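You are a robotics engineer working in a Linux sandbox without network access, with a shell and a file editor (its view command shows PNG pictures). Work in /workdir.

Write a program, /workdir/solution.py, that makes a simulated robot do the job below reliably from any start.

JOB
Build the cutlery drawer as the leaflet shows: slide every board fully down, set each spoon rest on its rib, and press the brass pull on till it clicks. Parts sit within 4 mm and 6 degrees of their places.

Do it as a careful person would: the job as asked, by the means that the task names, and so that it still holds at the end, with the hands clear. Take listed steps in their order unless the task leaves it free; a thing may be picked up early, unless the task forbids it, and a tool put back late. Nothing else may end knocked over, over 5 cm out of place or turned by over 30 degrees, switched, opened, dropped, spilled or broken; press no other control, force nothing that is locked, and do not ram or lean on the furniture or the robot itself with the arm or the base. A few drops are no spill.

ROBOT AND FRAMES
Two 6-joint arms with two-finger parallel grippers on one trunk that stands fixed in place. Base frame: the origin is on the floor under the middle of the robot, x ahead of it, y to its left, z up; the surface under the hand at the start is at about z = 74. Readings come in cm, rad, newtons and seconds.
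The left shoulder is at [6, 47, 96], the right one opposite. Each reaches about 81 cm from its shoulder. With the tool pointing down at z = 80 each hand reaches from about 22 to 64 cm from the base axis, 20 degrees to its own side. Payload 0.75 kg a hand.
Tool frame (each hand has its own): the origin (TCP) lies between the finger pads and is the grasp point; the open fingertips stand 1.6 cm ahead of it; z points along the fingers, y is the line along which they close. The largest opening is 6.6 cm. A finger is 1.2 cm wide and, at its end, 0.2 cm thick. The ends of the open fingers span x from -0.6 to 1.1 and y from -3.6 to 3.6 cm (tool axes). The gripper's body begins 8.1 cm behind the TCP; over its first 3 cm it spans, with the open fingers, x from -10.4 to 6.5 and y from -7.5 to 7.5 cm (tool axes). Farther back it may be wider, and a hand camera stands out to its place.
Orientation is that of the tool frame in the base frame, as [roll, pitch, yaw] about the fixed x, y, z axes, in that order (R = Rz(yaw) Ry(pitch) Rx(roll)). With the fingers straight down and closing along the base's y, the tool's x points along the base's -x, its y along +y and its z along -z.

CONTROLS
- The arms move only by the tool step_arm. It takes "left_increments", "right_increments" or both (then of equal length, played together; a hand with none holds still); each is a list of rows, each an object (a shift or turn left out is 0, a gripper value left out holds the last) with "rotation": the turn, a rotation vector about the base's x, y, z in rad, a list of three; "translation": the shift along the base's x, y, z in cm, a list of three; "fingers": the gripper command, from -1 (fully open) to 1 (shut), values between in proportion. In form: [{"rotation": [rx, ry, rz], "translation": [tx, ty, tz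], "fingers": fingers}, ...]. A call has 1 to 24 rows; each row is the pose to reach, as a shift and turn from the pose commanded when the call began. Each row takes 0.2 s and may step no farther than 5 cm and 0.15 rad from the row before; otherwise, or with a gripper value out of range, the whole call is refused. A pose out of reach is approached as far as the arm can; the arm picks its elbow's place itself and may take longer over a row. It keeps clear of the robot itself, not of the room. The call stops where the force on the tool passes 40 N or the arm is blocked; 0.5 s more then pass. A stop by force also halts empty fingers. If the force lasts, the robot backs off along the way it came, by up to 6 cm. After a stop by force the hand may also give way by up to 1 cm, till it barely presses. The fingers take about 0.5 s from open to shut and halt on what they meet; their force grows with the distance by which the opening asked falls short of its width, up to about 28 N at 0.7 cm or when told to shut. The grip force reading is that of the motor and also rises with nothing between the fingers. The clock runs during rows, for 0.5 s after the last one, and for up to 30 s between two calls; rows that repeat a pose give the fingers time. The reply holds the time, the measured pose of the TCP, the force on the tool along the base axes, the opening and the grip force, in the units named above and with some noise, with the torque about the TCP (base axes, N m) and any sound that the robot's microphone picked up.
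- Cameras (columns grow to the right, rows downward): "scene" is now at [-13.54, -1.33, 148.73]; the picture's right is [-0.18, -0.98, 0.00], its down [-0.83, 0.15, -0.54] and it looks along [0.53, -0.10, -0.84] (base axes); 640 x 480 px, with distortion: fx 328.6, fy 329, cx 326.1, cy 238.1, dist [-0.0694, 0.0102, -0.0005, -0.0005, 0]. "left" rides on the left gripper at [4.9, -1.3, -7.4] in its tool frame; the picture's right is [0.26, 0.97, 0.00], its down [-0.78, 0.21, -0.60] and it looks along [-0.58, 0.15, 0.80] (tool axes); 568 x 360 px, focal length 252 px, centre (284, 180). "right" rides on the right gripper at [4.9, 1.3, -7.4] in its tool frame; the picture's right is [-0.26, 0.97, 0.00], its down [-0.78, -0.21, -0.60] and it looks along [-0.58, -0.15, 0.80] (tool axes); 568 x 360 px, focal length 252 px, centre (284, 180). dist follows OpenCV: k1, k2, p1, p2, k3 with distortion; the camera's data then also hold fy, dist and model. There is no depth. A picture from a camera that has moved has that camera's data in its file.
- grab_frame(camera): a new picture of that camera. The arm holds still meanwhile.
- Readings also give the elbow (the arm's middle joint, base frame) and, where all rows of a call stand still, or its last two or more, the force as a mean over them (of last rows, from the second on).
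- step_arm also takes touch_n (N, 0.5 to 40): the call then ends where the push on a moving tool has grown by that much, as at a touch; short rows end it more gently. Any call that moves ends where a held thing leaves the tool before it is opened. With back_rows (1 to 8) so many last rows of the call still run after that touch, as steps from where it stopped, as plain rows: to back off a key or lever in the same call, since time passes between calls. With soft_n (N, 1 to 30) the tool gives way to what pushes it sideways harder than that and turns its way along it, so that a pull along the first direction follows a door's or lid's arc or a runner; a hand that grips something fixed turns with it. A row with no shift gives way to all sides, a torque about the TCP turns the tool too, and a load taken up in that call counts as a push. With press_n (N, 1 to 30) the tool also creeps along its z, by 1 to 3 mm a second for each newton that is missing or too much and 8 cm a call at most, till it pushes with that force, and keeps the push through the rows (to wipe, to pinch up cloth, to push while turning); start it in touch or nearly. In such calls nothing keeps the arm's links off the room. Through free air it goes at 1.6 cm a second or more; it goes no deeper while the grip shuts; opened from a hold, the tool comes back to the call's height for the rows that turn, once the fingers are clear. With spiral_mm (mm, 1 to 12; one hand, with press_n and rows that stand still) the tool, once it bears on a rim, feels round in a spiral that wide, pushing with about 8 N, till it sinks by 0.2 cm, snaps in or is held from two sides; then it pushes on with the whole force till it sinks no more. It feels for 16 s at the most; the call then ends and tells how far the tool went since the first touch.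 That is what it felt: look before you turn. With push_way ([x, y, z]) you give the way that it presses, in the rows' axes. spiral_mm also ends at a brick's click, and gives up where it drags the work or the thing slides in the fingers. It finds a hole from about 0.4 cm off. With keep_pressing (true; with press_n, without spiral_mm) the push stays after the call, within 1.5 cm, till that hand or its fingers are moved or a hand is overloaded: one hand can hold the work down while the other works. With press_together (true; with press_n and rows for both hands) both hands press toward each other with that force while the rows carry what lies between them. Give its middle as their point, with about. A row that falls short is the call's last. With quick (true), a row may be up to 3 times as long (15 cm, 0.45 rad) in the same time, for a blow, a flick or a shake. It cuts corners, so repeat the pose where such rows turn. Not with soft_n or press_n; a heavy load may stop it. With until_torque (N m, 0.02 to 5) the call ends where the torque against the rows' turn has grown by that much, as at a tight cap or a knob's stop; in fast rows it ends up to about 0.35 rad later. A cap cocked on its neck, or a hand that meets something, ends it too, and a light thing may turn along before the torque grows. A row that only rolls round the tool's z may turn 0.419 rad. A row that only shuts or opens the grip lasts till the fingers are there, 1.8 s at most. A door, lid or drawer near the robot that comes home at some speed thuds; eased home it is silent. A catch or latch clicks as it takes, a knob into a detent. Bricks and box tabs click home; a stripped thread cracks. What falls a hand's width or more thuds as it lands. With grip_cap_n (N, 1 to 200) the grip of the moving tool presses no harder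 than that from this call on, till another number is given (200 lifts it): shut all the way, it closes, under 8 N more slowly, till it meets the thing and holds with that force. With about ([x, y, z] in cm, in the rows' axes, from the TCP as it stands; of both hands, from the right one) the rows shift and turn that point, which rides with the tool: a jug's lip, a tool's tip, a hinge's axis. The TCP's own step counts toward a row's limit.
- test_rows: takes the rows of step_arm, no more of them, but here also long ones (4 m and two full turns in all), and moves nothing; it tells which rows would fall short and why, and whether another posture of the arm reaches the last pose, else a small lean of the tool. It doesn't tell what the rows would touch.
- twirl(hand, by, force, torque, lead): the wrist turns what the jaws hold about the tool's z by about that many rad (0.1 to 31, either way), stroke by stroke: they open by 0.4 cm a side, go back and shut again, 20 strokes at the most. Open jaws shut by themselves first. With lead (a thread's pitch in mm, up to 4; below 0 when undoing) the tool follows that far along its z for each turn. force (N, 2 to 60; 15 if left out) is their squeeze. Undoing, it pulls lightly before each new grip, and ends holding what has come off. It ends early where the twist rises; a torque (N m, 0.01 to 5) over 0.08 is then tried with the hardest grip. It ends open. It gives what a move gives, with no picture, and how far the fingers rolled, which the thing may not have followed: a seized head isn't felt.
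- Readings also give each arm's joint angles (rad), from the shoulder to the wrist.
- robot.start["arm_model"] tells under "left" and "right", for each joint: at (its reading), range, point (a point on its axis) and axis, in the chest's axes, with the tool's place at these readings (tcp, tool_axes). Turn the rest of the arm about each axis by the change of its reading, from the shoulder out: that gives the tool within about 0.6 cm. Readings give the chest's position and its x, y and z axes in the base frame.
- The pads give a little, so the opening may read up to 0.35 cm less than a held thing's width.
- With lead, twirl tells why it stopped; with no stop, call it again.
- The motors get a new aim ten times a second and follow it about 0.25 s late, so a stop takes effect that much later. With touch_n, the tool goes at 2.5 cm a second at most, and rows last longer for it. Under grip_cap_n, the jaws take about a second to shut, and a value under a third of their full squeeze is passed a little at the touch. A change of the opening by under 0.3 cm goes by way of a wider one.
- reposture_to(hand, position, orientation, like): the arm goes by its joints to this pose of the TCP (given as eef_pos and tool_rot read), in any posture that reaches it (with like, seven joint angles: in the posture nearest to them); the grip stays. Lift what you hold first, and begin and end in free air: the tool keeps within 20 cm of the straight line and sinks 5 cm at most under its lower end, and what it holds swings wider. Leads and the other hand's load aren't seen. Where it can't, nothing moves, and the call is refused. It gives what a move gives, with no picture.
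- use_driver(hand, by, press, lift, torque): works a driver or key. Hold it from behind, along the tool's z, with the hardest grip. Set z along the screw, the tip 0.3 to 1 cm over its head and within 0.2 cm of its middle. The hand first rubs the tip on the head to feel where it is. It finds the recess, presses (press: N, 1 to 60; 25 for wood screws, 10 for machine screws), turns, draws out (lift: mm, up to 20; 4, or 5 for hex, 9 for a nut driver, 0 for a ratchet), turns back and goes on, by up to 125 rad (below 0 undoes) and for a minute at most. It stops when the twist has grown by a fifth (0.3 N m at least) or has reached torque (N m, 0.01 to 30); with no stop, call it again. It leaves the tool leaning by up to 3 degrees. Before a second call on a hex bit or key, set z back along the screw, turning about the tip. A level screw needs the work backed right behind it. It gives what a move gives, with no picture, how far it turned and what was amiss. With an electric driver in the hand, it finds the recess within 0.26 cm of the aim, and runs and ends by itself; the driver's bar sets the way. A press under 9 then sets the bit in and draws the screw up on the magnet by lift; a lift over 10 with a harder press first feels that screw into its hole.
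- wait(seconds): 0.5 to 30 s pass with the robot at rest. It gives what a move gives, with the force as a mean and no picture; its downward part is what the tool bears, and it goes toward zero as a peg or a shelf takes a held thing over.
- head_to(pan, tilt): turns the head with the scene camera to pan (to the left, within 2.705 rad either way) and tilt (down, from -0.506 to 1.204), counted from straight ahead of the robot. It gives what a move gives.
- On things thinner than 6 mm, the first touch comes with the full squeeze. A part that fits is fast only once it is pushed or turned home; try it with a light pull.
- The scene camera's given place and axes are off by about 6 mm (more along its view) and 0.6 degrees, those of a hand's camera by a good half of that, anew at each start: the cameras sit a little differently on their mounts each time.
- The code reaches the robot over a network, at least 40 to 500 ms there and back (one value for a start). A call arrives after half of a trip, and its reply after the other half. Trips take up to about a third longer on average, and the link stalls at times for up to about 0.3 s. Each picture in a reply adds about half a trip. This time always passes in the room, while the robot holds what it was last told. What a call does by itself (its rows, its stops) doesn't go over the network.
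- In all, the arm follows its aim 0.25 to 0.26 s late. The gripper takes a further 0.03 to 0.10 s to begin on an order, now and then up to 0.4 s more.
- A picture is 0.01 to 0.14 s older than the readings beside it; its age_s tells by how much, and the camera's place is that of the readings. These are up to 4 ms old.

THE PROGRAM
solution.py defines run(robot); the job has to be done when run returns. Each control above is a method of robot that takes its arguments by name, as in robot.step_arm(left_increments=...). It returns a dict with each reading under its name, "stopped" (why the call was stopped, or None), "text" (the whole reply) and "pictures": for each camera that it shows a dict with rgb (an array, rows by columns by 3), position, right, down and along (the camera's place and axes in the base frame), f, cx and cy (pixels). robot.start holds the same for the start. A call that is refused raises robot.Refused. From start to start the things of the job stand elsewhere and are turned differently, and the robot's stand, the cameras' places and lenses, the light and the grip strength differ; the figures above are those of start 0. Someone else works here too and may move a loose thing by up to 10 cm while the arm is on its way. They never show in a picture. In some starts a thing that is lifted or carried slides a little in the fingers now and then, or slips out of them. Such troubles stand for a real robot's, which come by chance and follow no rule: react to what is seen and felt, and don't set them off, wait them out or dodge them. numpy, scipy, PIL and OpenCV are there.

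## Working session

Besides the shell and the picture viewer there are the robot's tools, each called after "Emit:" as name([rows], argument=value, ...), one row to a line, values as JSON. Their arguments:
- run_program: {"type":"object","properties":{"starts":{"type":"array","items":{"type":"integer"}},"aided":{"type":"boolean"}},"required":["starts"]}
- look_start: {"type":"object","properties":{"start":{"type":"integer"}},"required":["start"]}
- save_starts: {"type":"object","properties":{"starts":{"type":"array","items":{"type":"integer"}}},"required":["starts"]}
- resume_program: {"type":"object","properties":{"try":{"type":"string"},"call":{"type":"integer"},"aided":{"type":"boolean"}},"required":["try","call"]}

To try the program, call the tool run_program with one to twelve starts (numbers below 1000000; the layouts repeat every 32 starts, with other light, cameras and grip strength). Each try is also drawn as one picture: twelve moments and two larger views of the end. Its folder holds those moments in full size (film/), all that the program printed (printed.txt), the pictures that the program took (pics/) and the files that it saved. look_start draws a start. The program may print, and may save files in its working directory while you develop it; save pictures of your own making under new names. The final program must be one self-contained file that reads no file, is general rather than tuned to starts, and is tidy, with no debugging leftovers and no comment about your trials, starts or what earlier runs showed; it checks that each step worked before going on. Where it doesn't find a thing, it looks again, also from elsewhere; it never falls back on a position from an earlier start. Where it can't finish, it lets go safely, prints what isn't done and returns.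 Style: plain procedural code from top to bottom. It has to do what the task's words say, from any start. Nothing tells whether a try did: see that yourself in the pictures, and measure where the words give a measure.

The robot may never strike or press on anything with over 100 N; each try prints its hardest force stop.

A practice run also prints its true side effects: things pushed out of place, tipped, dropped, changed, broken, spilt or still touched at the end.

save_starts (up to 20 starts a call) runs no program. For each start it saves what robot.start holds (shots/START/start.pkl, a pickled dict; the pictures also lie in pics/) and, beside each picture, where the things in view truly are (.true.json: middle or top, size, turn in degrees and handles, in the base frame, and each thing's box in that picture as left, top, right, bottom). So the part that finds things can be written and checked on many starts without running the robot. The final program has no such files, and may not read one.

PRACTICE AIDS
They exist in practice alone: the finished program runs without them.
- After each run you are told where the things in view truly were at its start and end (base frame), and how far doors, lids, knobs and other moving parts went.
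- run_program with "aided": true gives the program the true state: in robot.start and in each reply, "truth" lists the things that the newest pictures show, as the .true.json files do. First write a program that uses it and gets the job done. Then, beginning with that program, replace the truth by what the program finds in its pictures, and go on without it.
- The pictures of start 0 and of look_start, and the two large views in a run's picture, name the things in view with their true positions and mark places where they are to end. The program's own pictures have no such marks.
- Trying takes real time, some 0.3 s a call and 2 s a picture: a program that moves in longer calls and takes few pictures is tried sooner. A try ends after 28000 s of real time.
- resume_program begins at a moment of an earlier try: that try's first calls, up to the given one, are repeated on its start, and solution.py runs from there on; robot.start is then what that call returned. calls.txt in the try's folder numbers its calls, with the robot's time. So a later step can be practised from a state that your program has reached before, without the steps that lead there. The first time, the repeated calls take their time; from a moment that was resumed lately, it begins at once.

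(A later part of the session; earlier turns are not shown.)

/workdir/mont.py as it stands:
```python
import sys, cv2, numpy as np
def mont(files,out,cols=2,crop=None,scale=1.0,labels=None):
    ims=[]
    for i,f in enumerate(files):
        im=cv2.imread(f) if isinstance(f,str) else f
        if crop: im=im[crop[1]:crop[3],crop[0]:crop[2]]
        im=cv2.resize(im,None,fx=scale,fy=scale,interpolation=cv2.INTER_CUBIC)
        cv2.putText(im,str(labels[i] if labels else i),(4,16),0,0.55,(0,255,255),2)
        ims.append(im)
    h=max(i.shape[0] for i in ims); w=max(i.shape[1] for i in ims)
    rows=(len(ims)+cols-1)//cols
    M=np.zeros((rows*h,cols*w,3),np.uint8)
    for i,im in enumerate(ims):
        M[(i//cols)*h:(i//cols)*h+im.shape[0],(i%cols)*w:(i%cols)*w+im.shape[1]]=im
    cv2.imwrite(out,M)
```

```bash
cd /workdir; ls runs/047_start8208 | head; ls runs/047_start8208/pics | tail -3; ls runs/047_start8215/pics | tail -3; tail -5 runs/047_start8208/calls.txt | cut -c1-400; cat pm.py; cat src/g_plan.py
```

```text
calls.txt
film
film.png
pics
printed.txt
solution.py
994_left.png
997_left.json
997_left.png
798_right.png
800_right.json
800_right.png
1038 2854.4 s step_arm
1039 2855.4 s reposture_to
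1040 2858.9 s step_arm
1041 2862.5 s step_arm
1042 2863.5 s reposture_to
import sys,glob,os
from mont import mont
d='runs/'+sys.argv[1]+'/pics/'
fs=[glob.glob(d+f'{int(n):03d}_*.png')[0] for n in sys.argv[2:]]
if os.path.exists('v/a.png'): os.remove('v/a.png')
mont(fs,'v/a.png',int(os.environ.get('C',3)),scale=float(os.environ.get('S',1)),labels=[os.path.basename(f) for f in fs])
# ------------------------------------------------------------------ what goes where, and by which grip

SEATS = {                      # in the shell's frame, in the order of the leaflet
    'end board': [flat(END_X[0], 0, QUARTER, FLOOR_Z), flat(END_X[1], 0, -QUARTER, FLOOR_Z)],
    'long divider': [flat(LONG_X, y, 0, FLOOR_Z) for y in LONG_Y],
    'cross divider': [flat(x, 0, QUARTER, FLOOR_Z) for x in CROSS_X],
    'spoon rest': [flat(RIB_X, y, QUARTER, FLOOR_Z) for y in RIB_Y],
    'front': [flat(18.22, 0, QUARTER, 0.12)],
    'pull': [flat(18.22, 0, QUARTER, 6.82)]}
BOARDS = ('end board', 'long divider', 'cross divider')
EITHER_WAY = ('cross divider', 'spoon rest')
ENTRY = {'end board': 6.1, 'long divider': 6.1, 'cross divider': 6.1, 'spoon rest': 4.8, 'front': 3.3, 'pull': 1.4}
GRIP_SPOTS = {                 # x of the spots, their y and heights, the width there, and the opening that comes to it
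    'shell': ((-12.5, -7, -2, 1, 6.7, 12.4), 11.2, (6.0,), 1.22, 3.8),
    'end board': ((-2.7, -1.7, 1.7, 2.7), 0, (4.2, 5.0), 0.9, 2.5),
    'long divider': ((-6, -3, 0, 2, 7), 0, (3.4, 4.2), 0.6, 2.3),
    'cross divider': ((-2.73, 2.73), 0, (3.6, 4.3), 0.6, 2.3),
    'spoon rest': ((0,), 0, (2.2, 2.6), 2.4, 4.4),
    'front': ((-3, 0, 3), 0, (7.2, 7.9), 1.5, 3.3),
    'pull': ((0,), -1, (2.2,), 4.0, 5.8)}
SQUARE = np.eye(4)             # the skew of fingers that come squarely to a grip
HANDING = 3.0                  # what it is worth not to have to hand a board over
HAND_BULK = np.array([(-8.6, 0, -12.6, 3), (5.6, 0, -8.8, 2.4), (0, -5.8, -9.8, 2.1), (0, 5.8, -9.8, 2.1)])
FRONT_BULK = np.array([(x, -0.2, 1, 1) for x in np.linspace(-12.6, 12.6, 18)])


def grips(kind, spots=None, leans=range(-36, 37, 9)):
    """Tool poses in the thing's frame, and what speaks against each."""
    spots, (_, y, heights, _, _) = spots or GRIP_SPOTS[kind][0], GRIP_SPOTS[kind]
    choices = list(itertools.product(spots, (y, -y) if kind == 'shell' else (y,), heights, (1, -1), leans))
    poses = [pose(rot_y(np.radians(lean)) @ np.diag([-side, side, -1]), (x, y, z + 1.6 * np.cos(np.radians(lean)) - 1.6))
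             for x, y, z, side, lean in choices]
    droop = 0.25 if kind == 'front' else 0.08
    return np.array(poses), np.array([(lean / 27) ** 2 + droop * abs(x) + 2 * (z - heights[0]) for x, _, z, _, lean in choices])


def jaws(kind, grip, skew=SQUARE):
    """The width that a grip takes, and the opening that comes to it."""
    if abs(grip[1, 1]) > 0.5:
        return GRIP_SPOTS[kind][3], min(GRIP_SPOTS[kind][4] + 2 * abs(skew[1, 3]), 6.6)
    return (1.94, 3.0) if kind == 'front' else (np.ptp(SHAPES[kind].outline @ grip[:3, 1]), 6.6)


def approach(tools):
    """From where the hand comes to one or many poses: from above, but in the plane of its pads."""
    way = UP - tools[..., :3, 1] * tools[..., 2:3, 1]
    return way / (np.linalg.norm(way, axis=-1, keepdims=True) + 1e-9)


def backed(tools, distance):
    tools = tools.copy()
    tools[..., :3, 3] += distance * approach(tools)
    return tools


def ease_at(hand, tools, lift):
    """How well the hand reaches these poses and those above them, clear of the leaflet and of the robot itself."""
    ease = np.minimum(joints_for(hand, tools)[1], joints_for(hand, backed(tools, lift))[1] + 0.3)
    ease = np.minimum(ease, tools[..., 0, 3] - 22)
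    tall, bulk = [(shape, T) for shape, T in obstacles() if shape.high[2] > 15], moved(tools[ease > 0], HAND_BULK)
    from_base = (np.linalg.norm(bulk[..., :2] - shoulder(hand)[:2], axis=-1) - bulk[..., 3]).min(-1) - 8.3
    ease[ease > 0] = np.minimum(ease[ease > 0], 2 * (np.minimum(room(bulk, tall, 0), from_base) - 0.7))
    return ease


def grip_quality(hand, tools, opening, things):
    """How well the hand can come down to each of these poses among the things; below 0 it can't, or has failed there twice."""
    quality, spheres = ease_at(hand, tools, 3.5), hand_spheres(hand, opening)
    failures = sum(np.linalg.norm((tools - T) * [4, 4, 4, 1], axis=(-2, -1)) < 2 for T in W.failed[hand])
    quality = np.minimum(quality, np.array([99, 0.1, -1])[np.minimum(failures, 2)])
    for distance in (0, 1.5, 3, 5):
        good = quality > 0
        quality[good] = np.minimum(quality[good], 10 * (room(moved(backed(tools[good], distance), spheres), things) - 0.15))
    return quality


def pick_quality(hand, part, shells=None):
    """How well each grip picks the part up: with the shell where it stands, or at each of these poses."""
    tools, opening = place(part) @ grips(part.kind)[0], GRIP_SPOTS[part.kind][4]
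    if shells is None:
        return grip_quality(hand, tools, opening, obstacles(but=[part]))[None]
    quality = np.tile(grip_quality(hand, tools, opening, obstacles(but=[part] + in_shell())), (len(shells), 1))
    near = np.flatnonzero(np.linalg.norm(shells[:, :3, 3] - place(part)[:3, 3], axis=1) < 32)
    spheres, back = hand_spheres(hand, opening), np.linalg.inv(shells[near])
    spheres = np.vstack([spheres[:1], spheres[(spheres[:, 3] > 0.9) & (spheres[:, 2] > -6)]])
    for k in np.flatnonzero(quality[0] > 0):
        placed = moved(back @ tools[k], spheres)
        gap = box_distance(placed[..., :3], np.array([-17.4, -12.4, 0]), np.array([18.5, 12.4, 7.5])) - placed[..., 3]
        quality[near, k] = np.minimum(quality[near, k], 3 * (gap.min(1) - 0.7))
    return quality


def passing_grips(hand, part):
    """The grips by which a hand can pick a board up for the other one: at its top or, where it lies flat, across it."""
    half, thick, high = part.shape.high
    spots = [x for x in (-12, -8.2, -2.7, 2.7, 8.2, 12) if abs(x) < half - 2]
    pinches = np.array([grip for grip in grips(part.kind, spots, range(-56, 57, 8))[0] if grip[0, 3] * grip[0, 2] < -2])
    spans = np.array([pose(rot_x(-up * QUARTER) @ np.diag([-side, side, -1]), (x, up * (1.6 - thick), high / 2))
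                      for x in spots for up in (1, -1) for side in (1, -1)])
    found = []
    for poses, spare in ((pinches, 0), (spans, 0.4)):
        tools = shift(z=spare) @ place(part) @ poses
        found += list(poses[grip_quality(hand, tools, jaws(part.kind, poses[0])[1], obstacles(but=[part])) > 0.5])
    return found


def ways_to_seat(job, shells=None, handing=False):
    """Each hand, part, seat and turn, with how good each grip is for it (below 0: no good) at each pose of the shell."""
    (kind, seats, parts), stands = job, place(W.shell)[None] if shells is None else shells
    poses, costs = grips(kind)
    built = [(thing.shape, place_in(thing, W.shell)) for thing in in_shell() if thing not in parts]
    space = np.full(len(stands), 4.0)
    if kind == 'front':
        space = 3 * (room(moved(stands @ SEATS[kind][0], FRONT_BULK), obstacles(but=parts + in_shell()), 0) - 1)
    for hand in HANDS if parts else ():
        picks = [pick_quality(hand, part, shells) for part in parts]
        handed = [handing and kind in BOARDS and len(passing_grips(OTHER[hand], part)) > 0 for part in parts]
        spheres = hand_spheres(hand, GRIP_SPOTS[kind][3] + 0.8)
        for seat, turn in itertools.product(seats, (0, np.pi) if kind in EITHER_WAY else (0,)):
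            goal = SEATS[kind][seat] @ pose(rot_z(turn))
            fitting = room(moved(goal @ poses, spheres), built, 0) > 0.25
            k = np.flatnonzero(fitting & ((np.max(picks, (0, 1)) > 0) | any(handed)))
            ease = np.minimum(ease_at(hand, stands[:, None] @ (goal @ poses[k]), ENTRY[kind] + 1), space[:, None])
            for part, pick_ease, can_be_handed in zip(parts, picks, handed) if len(k) else ():
                direct = pick_ease[:, k] > 0
                values = 2 + 2 * np.sqrt(ease.clip(0, 4)) - costs[k]
                values += np.where(direct, 0.7 * np.sqrt(pick_ease[:, k].clip(0, 2)), 1 - HANDING)
                values = np.where((ease > 0) & (direct | can_be_handed), values.clip(0.1), -1)
                yield SimpleNamespace(part=part, seat=seat, goal=goal, hand=hand, grips=poses[k], values=values, direct=direct)


def open_jobs():
    """For each step of the leaflet that isn't done: the kind of part, its free seats, and the parts that may go in next."""
    jobs = []
    for kind, seats in SEATS.items():
        parts = [thing for thing in W.things if thing.kind == kind]
        free = [seat for seat in range(len(seats)) if seat not in [part.seat for part in parts]]
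        loose = [part for part in parts if part.seat is None]
        if free:
            jobs.append((kind, free, [part for part in loose if part.parent is W.shell] or loose))
    return jobs


def best_way():
    """The best way to go on with the shell where it stands, or None."""
    ways = [way for way in ways_to_seat(open_jobs()[0], handing=True) if way.values.max() > 0]
    for way in ways:
        values = way.values[0] + W.random.normal(size=len(way.grips)) * 0.3 * min(W.setbacks, 3)
        k = np.argmax(np.where(way.values[0] > 0, values, -9))
        way.grip, way.value, way.handed, way.skew = way.grips[k], values[k], not way.direct[0, k], SQUARE
    return max(ways, key=lambda way: way.value, default=None)


def meeting(part, taker, taking):
    """A grip for the other hand, and a pose in the air at which it can hold a board out to the hand that takes it so."""
    giver, opening, options = OTHER[taker], GRIP_SPOTS[part.kind][4], []
    spots = W.random.uniform((26, -18, TABLE_Z + 11, -np.pi, -0.9), (46, 18, TABLE_Z + 26, np.pi, 0.9), (2000, 5))
    poses = np.array([pose(rot_z(yaw) @ rot_x(roll), (x, y, z)) for x, y, z, yaw, roll in spots])
    ease = grip_quality(taker, poses @ taking, opening, obstacles(but=[part]))
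    poses, ease = poses[ease > 1], ease[ease > 1]
    for grip in passing_grips(giver, part):
        spheres = moved(grip[None], hand_spheres(giver, jaws(part.kind, grip)[1]))
        gap, tools = apart(spheres, moved(taking, hand_spheres(taker, opening)))[0], poses @ grip
        least = np.where(tools[:, 2, 2] < -0.4, np.minimum(ease_at(giver, tools, 3.5), ease), -1)
        values = np.minimum(least, 5) + 2 * min(gap, 2) - 0.25 * abs(grip[0, 3]) - grip[2, 3] + 2 * poses[:, 2, 2]
        options += [(values[k], grip, poses[k]) for k in np.argsort(-values)[:4] if least[k] > 1 and gap > 0]
    for _, grip, T in sorted(options, key=lambda option: -option[0])[:40]:
        going, coming = [arm_spheres(hand, [joints_for(hand, backed(tool, distance))[0] for distance in (0, 2.5, 5, 8)])
                         for hand, tool in ((giver, T @ grip), (taker, T @ taking))]
        if min(apart(coming, going[0]).min(), apart(going[:3], coming[0]).min()) > 0:
            return SimpleNamespace(part=part, hand=giver, grip=grip, skew=SQUARE, target=T)
    return None


# ------------------------------------------------------------------ setting a part aside

EDGES = np.array([np.eye(4), pose(rot_y(np.pi), (0, 0, 8.36))])        # take a grip on the front to its top or lower edge


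def loose_grips(part):
    """Sets of grips to move a part by. A small one may be taken by its sides or by its ends, from all round."""
    if part.kind not in ('spoon rest', 'pull'):
        return [grips(part.kind)[0]]
    pinch = (0, 0, 1.3) if part.kind == 'spoon rest' else (0, -1, 1.2)
    choices = list(itertools.product((0, np.pi), np.radians(range(0, 360, 9)), (0.3, 0.7)))
    return [np.array([pose(rot_z(closing + side) @ rot_y(lean), pinch) @ shift(z=depth - 1.6) for side, lean, depth in choices])
            for closing in (0, QUARTER)]


def on_table(poses):
    return (poses[:, 0, 3] > W.table_edge + 4) & (poses[:, 1, 3] > -62)


def free_places(part, stances):
    """Poses at which the part is clear of everything, in one of these stances, and by how much."""
    spots = W.random.uniform((W.table_edge + 4, -57, TABLE_Z), (58, 45, TABLE_Z), (3000, 3))
    targets = np.array([shift(*spot) @ stances[W.random.integers(len(stances))] for spot in spots])
    clear = room(moved(targets, np.pad(part.shape.outline[::3], ((0, 0), (0, 1)))), obstacles(but=[part]), 0)
    return targets[clear > 2], clear[clear > 2]


def best_place(part, choices, targets, liking):
    """The best of the choices (hand, grip, skew, quality), with the target at which it sets the part down."""
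    others, options = obstacles(but=[part]), []
    for k in W.random.permutation(len(choices))[:80]:
        hand, grip, skew, quality = choices[k]
        opening, ease = jaws(part.kind, grip)[1], ease_at(hand, targets @ grip, 3.5)
        chosen = np.argsort(-liking + 99 * (ease < 0.5))[:100]
        least = np.minimum(grip_quality(hand, targets[chosen] @ grip, opening, others), quality)
        values = liking[chosen] + 5 * np.sqrt(np.clip(least, 0, 4)) - 3 * (place(part) @ grip)[2, 2] - opening
        options += [SimpleNamespace(part=part, hand=hand, grip=grip, skew=skew, target=targets[chosen[n]],
                                    value=values[n] + 20 * np.trace(skew)) for n in np.flatnonzero(least > 0)]
    return max(options, key=lambda option: option.value, default=None)


def place_aside(part, choices, righting=True):
    """How to take a part by one of the choices to a free place, and stand it there more upright if it isn't."""
    if not choices:
        return None
    stances = np.array(resting(part.kind, part.fallen))
    uprightness, least_upright = stances[:, 2, 2].round(), min(round(place(part)[2, 2]) + 1, 1) if righting else -1
    targets, clear = free_places(part, stances[(np.abs(stances[:, 2, 2] - uprightness) < 0.01) & (uprightness >= least_upright)])
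    handy = np.max([ease_at('right', targets @ grip, 3.5) for grip in grips(part.kind)[0][[4, 13]]], 0)
    liking = np.minimum(clear, 6) + np.clip(handy, -4, 4) + np.minimum(np.abs(targets[:, 1, 3]), 45) / 6 + 10 * targets[:, 2, 2]
    return best_place(part, choices, targets, liking)


def skewed_grips(part, turns):
    """Hand, grip, skew and quality of the grips that come to a part tilted and rolled by these turns (degrees)."""
    others, choices = obstacles(but=[part]), []
    for (tilt, roll), hand, poses in itertools.product(turns, HANDS, loose_grips(part)):
        skew = shift(z=0.8) @ nudge(spread(0, (tilt, 0, roll))) @ shift(z=-0.8)
        width, opening = jaws(part.kind, poses[0], skew)
        quality = grip_quality(hand, place(part) @ poses @ skew, opening, others)
        choices += [(hand, poses[k], skew, quality[k]) for k in np.flatnonzero(quality > 0) if width < 4 or not roll]
    return choices


def shovels(part, poses, depth):
    """Grips in which a finger goes this deep under the top edge of a lying front, with their quality at each of its poses."""
    others = obstacles(but=[part])
    for hand, x, side, tilt in itertools.product(HANDS, GRIP_SPOTS['front'][0], (1, -1), np.radians((16, 24, 32, 38))):
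        grip, under = pose(np.diag([-side, side, -1]), (x, 0, 9.98 - depth)), -side * np.sign(poses[0, 2, 1])
        skew = pose(rot_x(-under * tilt), (0, 0.76 * under, 1.62 - depth)) @ shift(0, -3.4 * under, depth - 1.62)
        yield hand, grip, skew, grip_quality(hand, shift(z=0.55) @ poses @ grip @ skew, 6.6, others)


def shovel_grips(part, depth, edge=EDGES[0]):
    return [(hand, edge @ grip, skew, quality[0]) for hand, grip, skew, quality in shovels(part, place(part)[None] @ edge, depth)
            if quality[0] > 0]


def way_to_turn(part):
    """How to turn a lying front round whose top edge can't be reached: taken by its lower edge, it is laid on its back."""
    choices = shovel_grips(part, 2.2, EDGES[1]) or shovel_grips(part, 1.1, EDGES[1])
    lying, clear = free_places(part, [T @ pose(rot_x(-QUARTER), (0, -4.18, 1.34)) for T in headings(360, 5)])
    if not choices or not len(lying):
        return None
    onward = np.max([quality for *_, quality in shovels(part, lying, 1.1)], 0)
    sloping = shift(z=-0.58) @ lying @ pose(rot_x(-0.44), (0, 0.76, 8.36)) @ shift(0, -0.76, -8.36)
    return best_place(part, choices, sloping[onward > 0], (np.minimum(clear, 6) + 4 * np.minimum(onward, 2))[onward > 0])


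def way_to_prop(part):
    """How to get a gap under a front that lies on its face: held by a channel, that end is dragged onto a rack."""
    start, others, outline, options = place(part), obstacles(but=[part]), np.pad(part.shape.outline, ((0, 0), (0, 1))), []
    rails = np.vstack([carry(place(rack), rack.shape.outline[rack.shape.outline[:, 2] == 2])
                       for rack in W.things if rack.kind in RACK_SLOTS])
    for end in (-1, 1):
        carried, propped = [pose(rot_z(end * slope), (-13.4 * end, -0.76, 0)) @ shift(13.4 * end, 0.76) for slope in (0.14, 0.09)]
        lying = np.array([flat(x, y, yaw_of(start) + 0.7 * W.random.normal()) @ pose(rot_x(QUARTER), (-9 * end, 4.18, 0.76))
                          for x, y, _ in np.tile(rails, (5, 1))])
        lying = lying[(room(moved(lying @ propped, outline), others, 0) > -0.35) & on_table(lying @ shift(-8 * end, 0, 4))]
        costs = np.array([np.linalg.norm(offset(start, T) * [1, 1, 1, 12, 12, 12]) / 10 for T in lying])
        for T, cost in zip(lying[np.argsort(costs)[:40]], np.sort(costs)):
            path = np.array([between(start, T, share) @ carried for share in np.linspace(0, 1, 9)])
            gaps = room(moved(path, outline), others, 0)
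            if gaps.min() < min(gaps[0] - 0.1, 0.2):
                continue
            onward = np.max([quality for *_, quality in shovels(part, T @ propped @ EDGES, 2.2)], 0)
            for hand, lean, side in itertools.product(HANDS, (-0.3, 0, 0.3), (QUARTER, -QUARTER)):
                grip = pose(rot_x(QUARTER + lean) @ rot_z(side), (11.2 * end, 0.6 + 0.4 * abs(lean), 4)) @ shift(z=-1.62)
                quality = min(grip_quality(hand, np.r_[start[None], path[::2]] @ grip, 3, others).min(), onward.max())
                value = np.sqrt(np.clip(quality, 0, 3)) - cost - 3 * abs(lean) + (onward[0] > 0.5)
                options += [SimpleNamespace(part=part, hand=hand, grip=grip, skew=SQUARE, path=path[[0, -1]],
                                            target=T @ propped, value=value)] * int(quality > 0)
    return max(options, key=lambda option: option.value, default=None)


def way_aside(part):
    """How to set a part aside. Where the fingers can't come to it squarely, they come askew and turn it as they shut."""
    lying = place(part)[2, 1] * (part.kind == 'front')
    tries = [(skewed_grips, [(0, 0)]), (skewed_grips, itertools.product((-24, -14, 0, 14, 24), (-20, 0, 20)))]
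    tries += [(shovel_grips, depth) for depth in (2.2, 1.1) if abs(lying) > 0.7]
    way = next(filter(None, (place_aside(part, choose(part, how)) for choose, how in tries)), None)
    if way is None and abs(lying) > 0.7:
        way = way_to_turn(part)
    return way_to_prop(part) if way is None and lying > 0.7 else way


# ------------------------------------------------------------------ where the shell should stand

CELL_TURN = np.radians(5)
FOOT_RADIUS = 19               # how far from its middle the shell rubs on the table
STAYING = 3.0                  # what it is worth not to have to slide the shell


def shell_routes(things):
    """The poses to which the shell can be slid, how long the way is, and for each the pose before it on the way."""
    origin, free = np.array([0.0, -60.0]), np.ones((200, 240), np.uint8)
    free[:37] = 0
    others = np.vstack([carry(T, shape.outline) for shape, T in things])
    others = others[others[:, 2] < TABLE_Z + 9]
    free[tuple(np.clip(np.round((others[:, :2] - origin) * 2).astype(int), 0, (199, 239)).T)] = 0
    distance = cv2.distanceTransform(free, cv2.DIST_L2, 5) / 2
    start = place(W.shell)
    rim = np.vstack([carry(place_in(thing, W.shell), thing.shape.outline) for thing in in_shell()])[:, :2]
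    corners = cv2.boxPoints(cv2.minAreaRect(rim.astype(np.float32)))
    rim = np.vstack([np.linspace(corners[k - 1], corners[k], 24, endpoint=False) for k in range(4)])
    xs = start[0, 3] + np.arange(np.floor(28 - start[0, 3]), np.ceil(66 - start[0, 3]))
    ys = start[1, 3] + np.arange(np.floor(-28 - start[1, 3]), np.ceil(22 - start[1, 3]))
    X, Y, A = np.meshgrid(xs, ys, yaw_of(start) + CELL_TURN * np.arange(72), indexing='ij')
    gap = np.full(X.shape, 9.0)
    for u, v in rim:
        i = np.round((X + u * np.cos(A[0, 0]) - v * np.sin(A[0, 0]) - origin[0]) * 2).astype(int)
        j = np.round((Y + u * np.sin(A[0, 0]) + v * np.cos(A[0, 0]) - origin[1]) * 2).astype(int)
        gap = np.minimum(gap, distance[i.clip(0, 199), j.clip(0, 239)])
    first = np.abs(xs - start[0, 3]).argmin(), np.abs(ys - start[1, 3]).argmin(), 0
    near = (np.hypot(X - X[first], Y - Y[first]) < 2.5) & (np.abs(wrap(A - A[first])) < 0.1)
    usable = near | ((gap > 0.7) & (X > min(W.table_edge + 7, X[first])))
    number = np.where(usable, np.cumsum(usable).reshape(usable.shape) - 1, -1)
    padded = np.pad(np.pad(number, ((1, 1), (1, 1), (0, 0)), constant_values=-1), ((0, 0), (0, 0), (1, 1)), 'wrap')
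    sources, targets, lengths = [], [], []
    for i, j, k in itertools.product(range(3), repeat=3):
        beside = padded[i:i + len(xs), j:j + len(ys), k:k + 72][usable]
        length = np.linalg.norm([i - 1, j - 1, 1.5 * (k - 1)]) * (1 + 3 / (gap[usable] + 0.2) ** 2)
        sources.append(np.flatnonzero(beside >= 0))
        targets.append(beside[beside >= 0])
        lengths.append(length[beside >= 0])
    graph = sparse.csr_matrix((np.concatenate(lengths), (np.concatenate(sources), np.concatenate(targets))))
    length, before = dijkstra(graph, indices=number[first], return_predecessors=True)
    poses = np.array([flat(*cell) for cell in zip(X[usable], Y[usable], A[usable])])
    return poses, np.where((gap[usable] > 1) | (length == 0), length, np.inf), before


def better_shell_path(ignoring=()):
    """The way to the pose in which the most of the next parts can go in (None if none can), and how good that is."""
    poses, length, before = shell_routes(obstacles(but=in_shell() + list(ignoring))[:-2])
    cells = np.r_[length.argmin(), W.random.permutation(np.flatnonzero(np.isfinite(length)))[:2500]]
    score, going = np.r_[STAYING, -0.03 * length[cells[1:]]], np.arange(len(cells))
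    for number, job in enumerate(open_jobs()):
        (kind, seats, parts), shells = job, poses[cells[going]]
        values = -np.ones((len(seats) + len(parts), len(going)))
        for way in ways_to_seat(job, shells, handing=number == 0):
            value = np.where((shells @ way.goal)[:, 0, 3] > W.table_edge, way.values.max(1), -1)
            rows = [seats.index(way.seat), len(seats) + parts.index(way.part)]
            values[rows] = np.maximum(values[rows], value)
        score[going] += np.maximum(values, 0).sum(0) / (2 + 0.6 * number)
        if number == 0:
            score += np.where(values.max(0) < 0, -np.inf, values.max(0).clip(0, 6.3))
        going = going[(values[:len(seats)].min(0) > 0) & np.isfinite(score[going])]
        if not len(going):
            break
    path = [cells[score.argmax()]]
    while before[path[-1]] >= 0:
        path.append(before[path[-1]])
    return poses[path[::-1]] if np.isfinite(score.max()) else None, score.max()


def hold_on_shell(path):
    """The hand and grip that take the shell farthest along the path with the least twist, and how far that is."""
    (poses, costs), options = grips('shell'), []
    built = [(thing.shape, place_in(thing, W.shell)) for thing in in_shell()[1:]]
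    ahead = np.array([offset(T, path[min(k + 3, len(path) - 1)]) for k, T in enumerate(path)])[:, None]
    lever = poses[:, 0, 3] * ahead[..., 1] - poses[:, 1, 3] * ahead[..., 0]
    torque = (FOOT_RADIUS ** 2 * ahead[..., 5] - lever) / (np.linalg.norm(ahead * [1, 1, 0, 0, 0, FOOT_RADIUS], axis=-1) + 1e-6)
    tools, twisted = path[:, None] @ poses, path[:, None] @ poses
    twisted[..., :3, :3] = np.array([[rot_z(x) for x in row] for row in 0.5 * np.tanh(torque / 12)]) @ tools[..., :3, :3]
    for hand in HANDS:
        spheres = hand_spheres(hand, GRIP_SPOTS['shell'][4])
        good = (joints_for(hand, twisted)[1] > 1.2) & (room(moved(poses, spheres), built, 0) > 0.3)
        good &= np.abs(np.diff(joints_for(hand, np.r_[tools[:1], twisted])[0], axis=0)).max(-1) < 1
        good[0] &= ease_at(hand, tools[0], 3.5) > 0.3
        for k in range(0, len(path), 3):
            good[k, good[k]] = room(moved(twisted[k, good[k]], spheres), obstacles(but=in_shell())) > 0.5
        good = good.cumprod(0)
        score = (good * np.clip(1.7 - np.abs(torque) / 15, 0.1, 1)).sum(0) - costs
        options += [(score[k], hand, poses[k], good[:, k].sum() - 1) for k in np.flatnonzero(good.sum(0) > 1)]
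    return max(options, key=lambda option: option[0])[1:] if options else None


# ------------------------------------------------------------------ where to look from

def viewpoints(hand, spots, distances, most=120):
    """Postures, clear of everything, from which the hand's camera faces one of the spots."""
    count, lens = 15 * most, W.lens[hand]
    heading, drop = W.random.uniform(-np.pi, np.pi, count), W.random.uniform(0.35, 1.45, count)
    sight = np.c_[np.cos(heading) * np.cos(drop), np.sin(heading) * np.cos(drop), -np.sin(drop)]
    eyes = spots[W.random.integers(len(spots), size=count)] - sight * W.random.uniform(*distances, (count, 1))
    raise_aim = rot_x(np.arctan(-0.5 * lens.K[1, 2] / lens.K[1, 1]))
    cameras = np.array([pose(rot_z(a) @ rot_y(QUARTER + b) @ rot_z(roll) @ raise_aim, eye)
                        for a, b, roll, eye in zip(heading, drop, W.random.uniform(-np.pi, np.pi, count), eyes)])
    return usable(hand, cameras @ inv(place_in(W.camera[hand], W.arm[hand])), most)


def usable(hand, tools, most):
    joints, ease = joints_for(hand, tools)
    joints = joints[(ease > 1) & (np.abs(joints[:, 3]) < 1.7)][:most]
    return joints[arm_room(hand, joints) > 3] if len(joints) else joints


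def edges_in_view(hand, q, wanted):
    now, W.q[hand] = W.q[hand], q - W.arm[hand].T
    view = SimpleNamespace(name=hand, K=W.lens[hand].K, size=W.lens[hand].size, T=place(W.camera[hand]))
    scene = bodies()
    W.q[hand] = now
    return view, scene, edge_samples(view, scene, wanted, 9.0)


def expected_doubt(hand, q, part, prior):
    """How unsure the part's ends would still be, relative to the shell, after a picture from this posture."""
    view, scene, S = edges_in_view(hand, q, [part] + in_shell())
    G = sample_twists(view, S) @ adjoint(place(part))
    J = np.c_[G * (S.body == [body[0] for body in scene].index(part))[:, None], G]
    information = J.T @ (J * sample_weights(view, S, np.where(np.abs(S.sign) > 0.25, 1.5, 0.15))[:, None])
    information[:6, :6] += np.linalg.inv(prior)
    information[6:, 6:] += np.diag(spread(0.5, 1) ** -2)
    half = part.shape.high[0]
    return np.sqrt(np.diag(np.linalg.inv(information))[:6] @ np.array([1.3, 1.3, 1, 2, half, 1.3 * half]) ** 2)


def watch(hand, part, anew=False):
    """Takes the hand to where its camera best shows how the part lies in the shell."""
    if W.opening[hand] < 6:
        set_fingers(hand, 6.6)
    now, J = true_joints(hand), twist_in(part, W.shell)
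    prior = 2 * J @ W.cov @ J.T + np.diag(spread(0.1, (0.3, 1.5, 0.3)) ** 2)
    ends = carry(place(part), [(x * part.shape.high[0], 0, 1) for x in (-0.8, -0.3, 0.3, 0.8)])
    joints, options = viewpoints(hand, ends, (14, 32), 160)[:45], []
    if not anew and arm_room(hand, [now])[0] > 3:
        options.append((0.9 * expected_doubt(hand, now, part, prior), now))
    for _ in range(2):
        for q in joints:
            if not anew or np.linalg.norm(offset(tool_at(hand, now), tool_at(hand, q))[:3]) > 8:
                options.append((expected_doubt(hand, q, part, prior) * (1 + 0.05 * np.abs(q - now).max()), q))
        options.sort(key=lambda option: option[0])
        nearby = [tool_at(hand, q) @ nudge(W.random.normal(size=6) * spread(2.5, 9)) for _, q in options[:4] * 12]
        joints = usable(hand, np.array(nearby), 48)[:20] if nearby else []
    return any(route(hand, q) is not None and travel(hand, q) for _, q in options[:6])
```

View /workdir/runs/047_start8208/film.png

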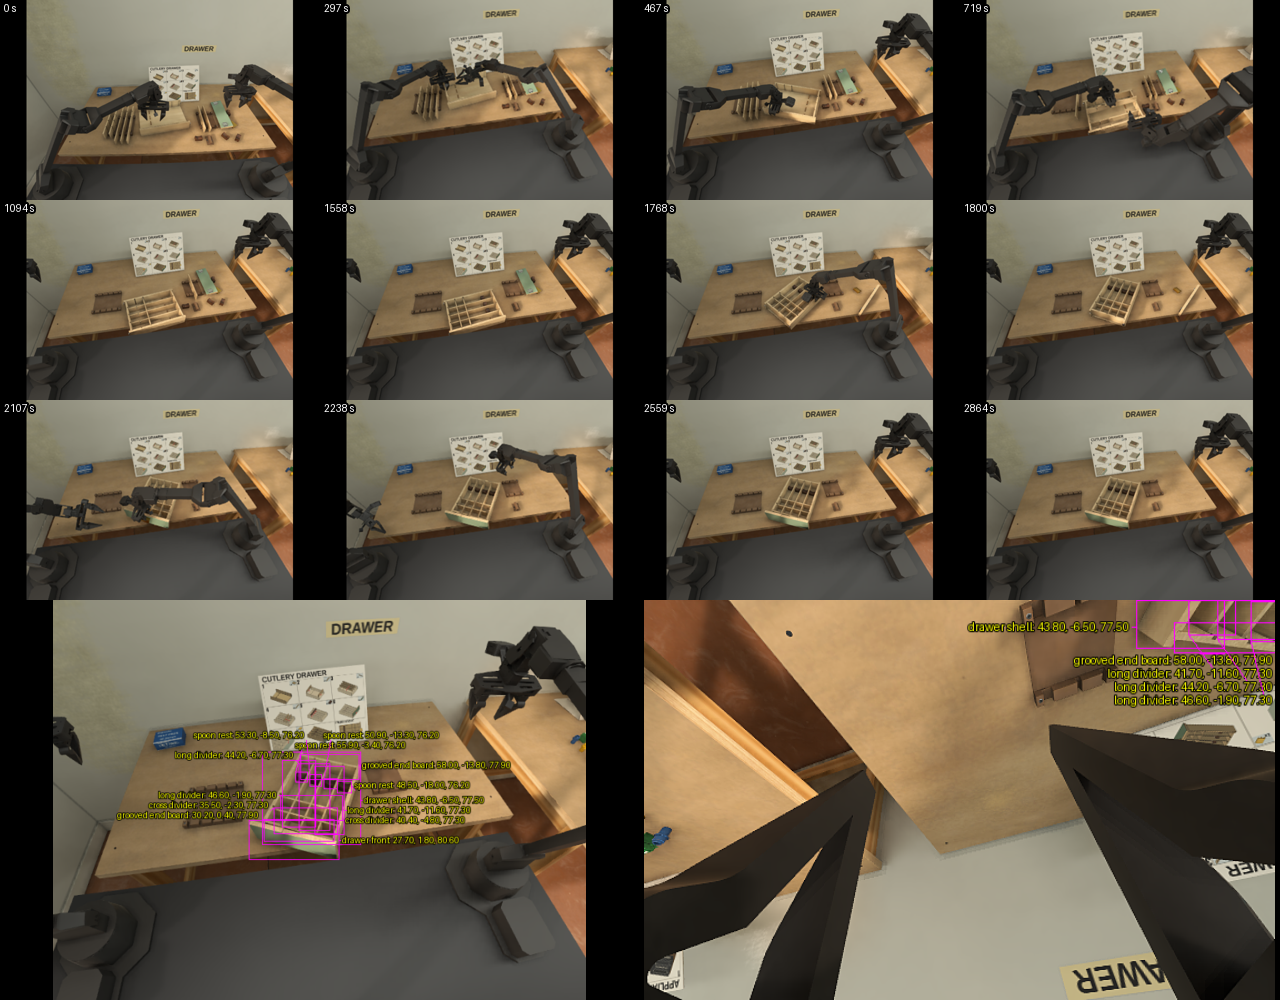

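View /workdir/runs/047_start8215/film.png

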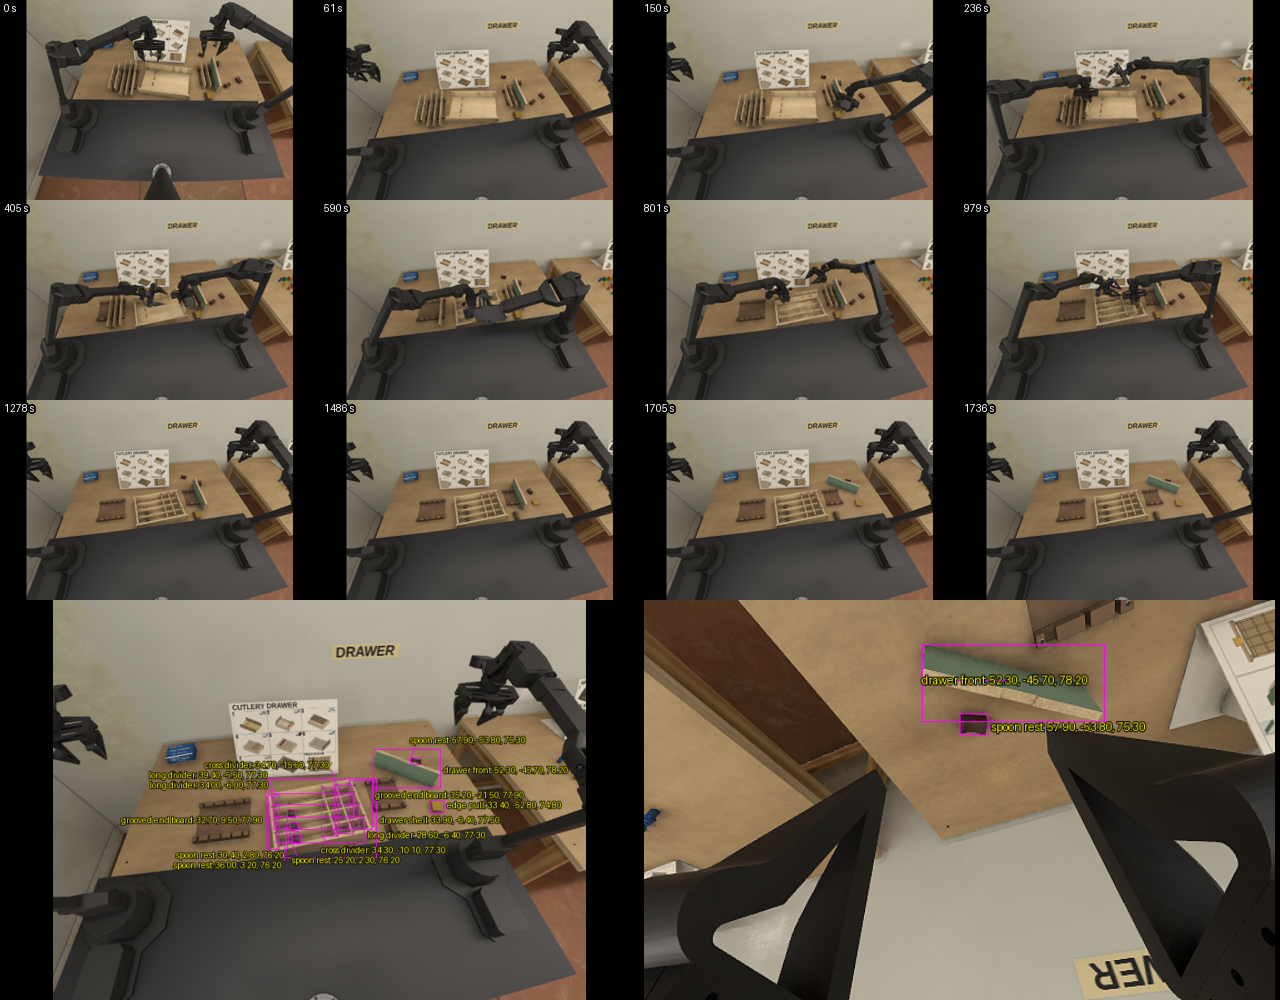

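```bash
cd /workdir; awk '$2>1880 && $2<2260 && /grab/' runs/047_start8208/calls.txt | awk '{printf "%s@%d ", $1,$2}'; echo; echo; awk '$2>1200 && /grab/' runs/047_start8215/calls.txt | awk '{printf "%s@%d ", $1,$2}'; echo
A=$(awk '$2>1930 && $2<2200 && /grab/ {print $1}' runs/047_start8208/calls.txt); S=0.45 C=7 python pm.py 047_start8208 $A; rm -f v/b.png; mv v/a.png v/b.png
A=$(awk '$2>1380 && /grab/ {print $1}' runs/047_start8215/calls.txt); S=0.45 C=7 python pm.py 047_start8215 $A; cat src/j_survey.py
```

```text
792@1882 793@1882 799@1897 802@1904 804@1907 808@1914 814@1934 819@1948 820@1949 823@1955 827@1967 832@1983 833@1984 835@1987 837@1989 839@1992 844@2008 845@2009 847@2011 852@2028 853@2028 855@2031 857@2034 859@2037 864@2054 865@2055 867@2060 869@2066 870@2068 875@2084 876@2086 882@2105 883@2107 890@2124 891@2125 893@2148 895@2157 898@2173 903@2194 905@2204 909@2225 913@2244 

527@1207 528@1207 531@1219 536@1231 537@1233 541@1245 548@1262 549@1262 556@1278 558@1282 560@1285 564@1291 570@1310 574@1322 575@1323 579@1335 581@1339 582@1340 586@1352 591@1361 592@1361 599@1378 602@1397 604@1399 608@1405 611@1413 613@1417 618@1425 621@1430 625@1452 627@1455 631@1460 634@1467 636@1471 641@1479 645@1485 647@1502 649@1504 653@1510 656@1516 658@1520 663@1528 666@1533 668@1551 670@1553 674@1559 676@1564 678@1567 683@1575 686@1580 688@1593 690@1596 694@1602 697@1609 699@1613 704@1622 708@1629 710@1642 712@1644 716@1650 719@1658 721@1662 726@1670 729@1675 731@1688 733@1691 737@1696 742@1705 743@1706 747@1717 749@1725 
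# ------------------------------------------------------------------ getting to know the scene

WHOLE_TABLE = (20, 76, -68, 46)
CERTAIN = 0.11                 # the lead from which it is clear which way round a thing stands
FIRM = (0.03, 0.2)             # play in height and lean of what stands right on the table


def aim_head(pan, tilt):
    W.robot.head_to(pan=pan, tilt=tilt)
    picture = W.robot.grab_frame(camera='scene')['pictures']['scene']
    put(W.camera['scene'], None, camera_pose(picture), SCENE_MOUNT)
    return make_view('scene', picture['rgb'])


def list_things():
    W.shell = new_thing('shell')
    W.missing = [W.shell]
    for kind, slots in RACK_SLOTS.items():
        W.missing.append(new_thing(kind))
        for board, y in slots:
            put(new_thing(board), W.missing[-1], shift(0, y, 0.6), spread((0.3, 0.06, 0.03), (1, 0.1, 0.3)))
    W.missing += [new_thing(kind) for kind in ['leaflet', 'front', 'pull'] + ['spoon rest'] * 4]


def search(thing, view, area=WHOLE_TABLE, least=0.6, hints=()):
    """Searches a picture for a thing, in the ways in which it may stand or lie."""
    kind = thing.kind
    if kind in RACK_SLOTS:
        return find(thing, view, headings(12, 3), (30, 62, 8, 50) if kind == 'left rack' else (30, 62, -55, -12), FIRM, 0.5)
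    if kind == 'leaflet':
        return find(thing, view, [T @ LEAFLET_LEAN for T in headings(36, 3, -90)], (58, 84, -24, 18), (0.3, 2), 0.45)
    play = (1, 6) if thing.fallen else {'shell': FIRM, 'spoon rest': FIRM, 'pull': (0.5, 3)}.get(kind, (0.4, 1))
    found = find(thing, view, resting(kind, thing.fallen), area, play, 0.45 if kind == 'shell' else least, hints)
    thing.sure = found and kind in ('shell', 'spoon rest') and not thing.fallen and thing.share > 0.7 and thing.lead > 0.05
    return found


def peer(hand, point, distances, liking, margin=3):
    """Takes a picture of a point from the clear posture that is liked best."""
    joints = viewpoints(hand, np.array([point]), distances, 200)
    joints = joints[arm_room(hand, joints) > margin] if len(joints) else joints
    for q in sorted(joints, key=liking, reverse=True)[:4]:
        if travel(hand, q, 6.6):
            return take_view(hand)
    return None


def hand_near(point):
    hand = 'left' if point[1] > 0 else 'right'
    return OTHER[hand] if W.held[hand] else hand


def eye_at(hand, q):
    return (tool_at(hand, q) @ W.camera[hand].T)[:3, 3]


def calibrate_arm(hand):
    """Finds the offsets of an arm's joints from looks at the things, with the forearm rolled this way and that."""
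    wanted, done = [thing for thing in movables() if thing.sure or thing is W.shell], 0
    point, arm = place(W.shell)[:3, 3] * [1, 0.5, 1] - [0, 10 * MIRROR[hand], 0], W.arm[hand]
    arm.T, W.cov[arm.at], W.cov[:, arm.at], W.mismatches[hand] = np.zeros(6), 0, 0, 0
    W.cov[arm.at, arm.at] = np.diag(JOINT_OFFSETS ** 2)

    def liking(q):
        return np.log(1 + len(edges_in_view(hand, q, wanted)[2].uv)) - abs(q[3] - (0, 1, -1)[done])

    for _ in range(7):
        view = peer(hand, point, (30, 44), liking, 7)
        done += view is not None and fit_afresh(view, wanted, 0.66)
        if done == 3:
            break
    park(hand)
    return done > 0


def inspect(thing):
    """Looks at a thing from close by, till it is clear whether it is there and which way round it stands."""
    hits, misses, thing.lead = 0, 0, min(thing.lead, 0.03)
    for _ in range(6):
        T = place(thing)
        point, axis = carry(T, thing.shape.middle), T[:3, int(thing.shape.radius > 5)]
        hand = hand_near(point)

        def liking(q):
            sight = point - eye_at(hand, q)
            count = len(edges_in_view(hand, q, [thing])[2].uv)
            return 2.5 * np.log(1 + count) + 4 * min(abs(sight @ axis) / np.linalg.norm(sight), 0.75) + 0.3 * W.random.normal()

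        view = peer(hand, point, np.array([13, 22]) + thing.shape.radius, liking)
        if view is not None:
            match(view, [other for other in movables() if other.sure])
            found = search(thing, view, around(point, 7), 0.68, [T])
            hits, misses = hits + found, misses + (not found)
            if found and thing.lead >= CERTAIN and hits > misses + (thing.share < 0.8) or misses > hits + 1:
                break
    thing.sure = hits >= misses
    if not thing.sure:
        lose(thing)
    return thing.sure


def in_sight(eye, points):
    far = np.linalg.norm(points - eye, axis=1)
    return cast(bodies(), eye, (points - eye) / far[:, None])[0] > far


def hunt(thing):
    """Searches for a part with the hands' cameras: near where it is guessed to be, and where the head can't see."""
    points = np.pad(pixel_grid(W.table_edge - 2, -66, 76, 44, 2).reshape(-1, 2), ((0, 0), (0, 1)), constant_values=TABLE_Z + 0.5)
    points = points[room(np.pad(points, ((0, 0), (0, 1)))[:, None], obstacles(), 0) > 0]
    distances = cdist(points, points, 'chebyshev')
    chance = np.where((distances < 3) @ ~in_sight(place(W.camera['scene'])[:3, 3], points), 1, 0.1)
    if thing.guess is not None:
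        away = np.linalg.norm(points - thing.guess[:3, 3], axis=1)
        chance = chance / (1 + (away / 20) ** 2) + 5 * (away < 5)
    for _ in range(10):
        best = np.argmax(np.exp(-(distances / 8) ** 2) @ chance)
        hand, spot = hand_near(points[best]), np.flatnonzero(distances[best] < 11)
        view = peer(hand, points[best], np.array([22, 32]) + thing.shape.radius,
                    lambda q: in_sight(eye_at(hand, q), points[spot]) @ chance[spot])
        chance[spot] *= np.where(in_sight(eye_at(hand, true_joints(hand)), points[spot]), 0.05, 0.5)
        if view is not None:
            match(view, movables())
            if search(thing, view, around(points[best], 12), 0.65) and inspect(thing):
                return True
    thing.guess = None
    return False


def find_again(thing):
    """Searches for a thing that isn't where it was taken to be: first about where it last stood, at last as fallen over."""
    if thing in W.things:
        thing.guess = place(thing)
    lose(thing)
    for hand in HANDS:
        park(hand)
    view, thing.lead = take_view('scene'), 0.03
    match(view, movables())
    if thing.guess is not None:
        hints = [thing.guess @ shift(x) for x in (-1.5, 0, 1.5)]
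        if search(thing, view, around(thing.guess[:3, 3], 15), hints=hints) and inspect(thing):
            return True
    if search(thing, view) and inspect(thing) or (thing.fallen or thing.shape.radius < 5) and hunt(thing):
        return True
    if thing.fallen or thing is W.shell:
        return False
    thing.fallen = True
    return find_again(thing)


def survey():
    """Finds all the things and the errors of both arms. Tells whether the work can begin."""
    for hand in HANDS:
        fit_afresh(make_view(hand, W.robot.start['pictures'][hand]['rgb']), [W.hand[hand]], 0.78)
    for hand in HANDS:
        park(hand)
    list_things()
    for pan, tilt in ((-0.15, 0.9), (0.1, 1.0), (-0.35, 1.0)):
        view = aim_head(pan, tilt)
        W.table_edge = table_edge(view)
        if movables():
            match(view, movables())
        for least in (0.75, 0.6):
            for thing in list(W.missing):
                search(thing, view, least=least if thing.kind == 'spoon rest' else 0.6)
        if not any(thing.kind in ('shell', *RACK_SLOTS) for thing in W.missing):
            break
    else:
        return False
    if not all([calibrate_arm(hand) for hand in HANDS]):
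        return False
    for thing in [thing for thing in W.things if not thing.sure]:
        inspect(thing)
    for thing in [thing for thing in W.missing if thing.kind not in FIXED]:
        find_again(thing)
    return W.shell in W.things
Traceback (most recent call last):
  File "/workdir/pm.py", line 4, in <module>
    fs=[glob.glob(d+f'{int(n):03d}_*.png')[0] for n in sys.argv[2:]]
        ~~~~~~~~~~~~~~~~~~~~~~~~~~~~~~~~~~^^^
IndexError: list index out of range
Traceback (most recent call last):
  File "/workdir/pm.py", line 4, in <module>
    fs=[glob.glob(d+f'{int(n):03d}_*.png')[0] for n in sys.argv[2:]]
        ~~~~~~~~~~~~~~~~~~~~~~~~~~~~~~~~~~^^^
IndexError: list index out of range
```

View /workdir/v/b.png

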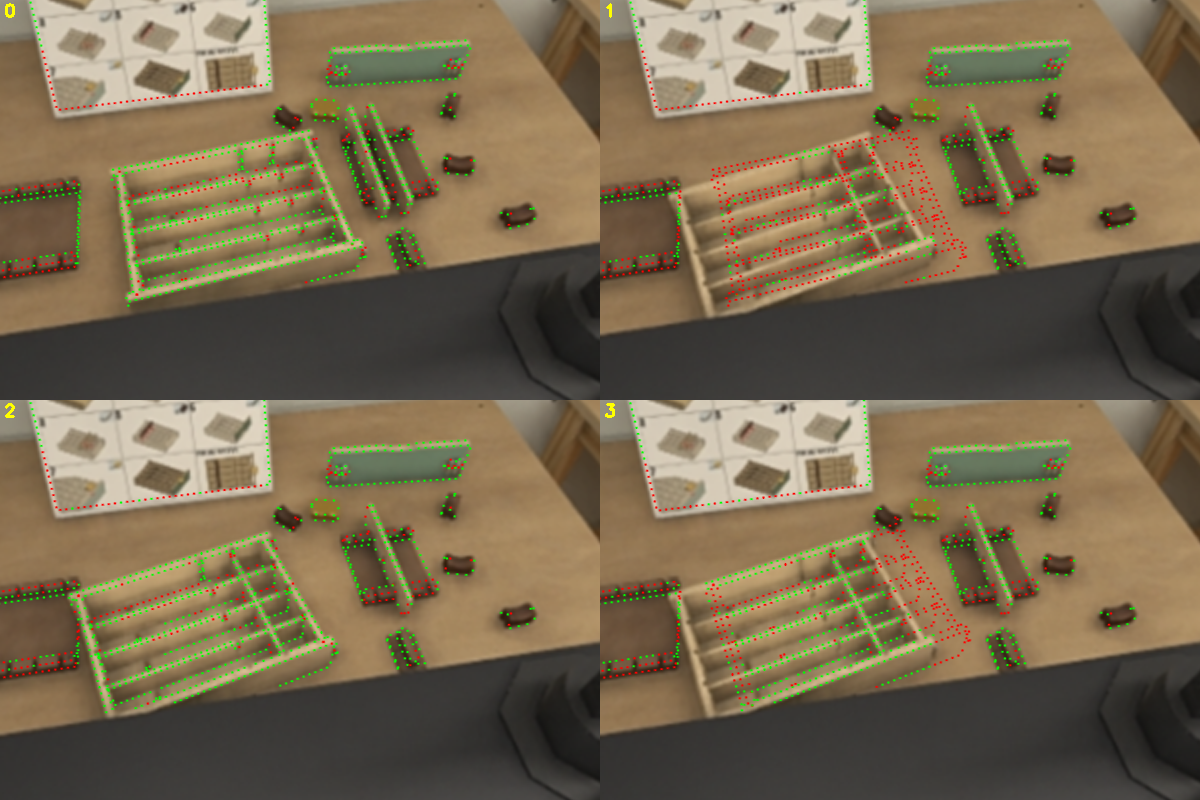

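View /workdir/v/a.png

```text
The path /workdir/v/a.png does not exist. Please provide a valid path.
```

```bash
cd /workdir; rm -f v/a.png v/b.png; ls runs/047_start8208/pics/*.png | sed 's/.*\///' | sort -n | awk -F_ '$1>815 && $1<960' | tr '\n' ' '; echo; ls runs/047_start8215/pics/*.png | sed 's/.*\///' | sort -n | awk -F_ '$1>590' | tr '\n' ' '; echo; tail -3 runs/047_start8215/calls.txt; head -8 runs/047_start8215/calls.txt; ls runs/047_start8215/pics | head -12
A=$(ls runs/047_start8208/pics/*.png | sed 's/.*\///' | sort -n | awk -F_ '$1>850 && $1<965 {print $1}'); S=0.45 C=7 python pm.py 047_start8208 $A; mv v/a.png v/b.png
A=$(ls runs/047_start8215/pics/*.png | sed 's/.*\///' | sort -n | awk -F_ '$1>645 {print $1}'); S=0.45 C=7 python pm.py 047_start8215 $A
```

```text
816_right.png 821_left.png 827_right.png 828_left.png 830_left.png 834_left.png 836_right.png 837_left.png 841_right.png 842_left.png 849_scene.png 852_right.png 854_right.png 858_right.png 864_left.png 869_right.png 870_left.png 873_left.png 877_left.png 882_right.png 883_left.png 885_left.png 887_left.png 889_left.png 895_right.png 896_left.png 898_left.png 903_right.png 904_left.png 906_left.png 908_left.png 910_left.png 915_right.png 916_left.png 918_left.png 920_right.png 921_left.png 926_right.png 927_left.png 933_right.png 934_left.png 942_scene.png 943_scene.png 945_left.png 947_left.png 950_right.png 955_right.png 957_right.png 
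591_left.png 598_right.png 599_left.png 606_scene.png 608_right.png 610_right.png 614_right.png 620_left.png 624_right.png 625_left.png 629_left.png 631_right.png 632_left.png 637_left.png 642_right.png 643_left.png 650_scene.png 653_right.png 655_right.png 659_right.png 662_right.png 664_right.png 669_right.png 672_scene.png 676_right.png 678_right.png 682_right.png 685_right.png 687_right.png 692_right.png 696_scene.png 698_right.png 700_right.png 704_right.png 707_right.png 709_right.png 714_right.png 717_scene.png 719_right.png 721_right.png 725_right.png 727_right.png 729_right.png 734_right.png 737_scene.png 739_right.png 741_right.png 745_right.png 748_right.png 750_right.png 755_right.png 759_scene.png 761_right.png 763_right.png 767_right.png 770_right.png 772_right.png 777_right.png 780_scene.png 782_right.png 784_right.png 788_right.png 793_scene.png 794_scene.png 798_right.png 800_right.png 
750 1731.4 s step_arm
751 1734.8 s step_arm
752 1735.6 s reposture_to
1 4.5 s step_arm
2 5.3 s reposture_to
3 8.5 s step_arm
4 9.3 s reposture_to
5 10.5 s head_to
6 10.6 s grab_frame
7 35.0 s step_arm
8 35.1 s grab_frame
000_left.json
000_left.png
000_right.json
000_right.png
000_scene.json
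000_scene.png
008_scene.json
008_scene.png
011_left.json
011_left.png
014_left.json
014_left.png
```

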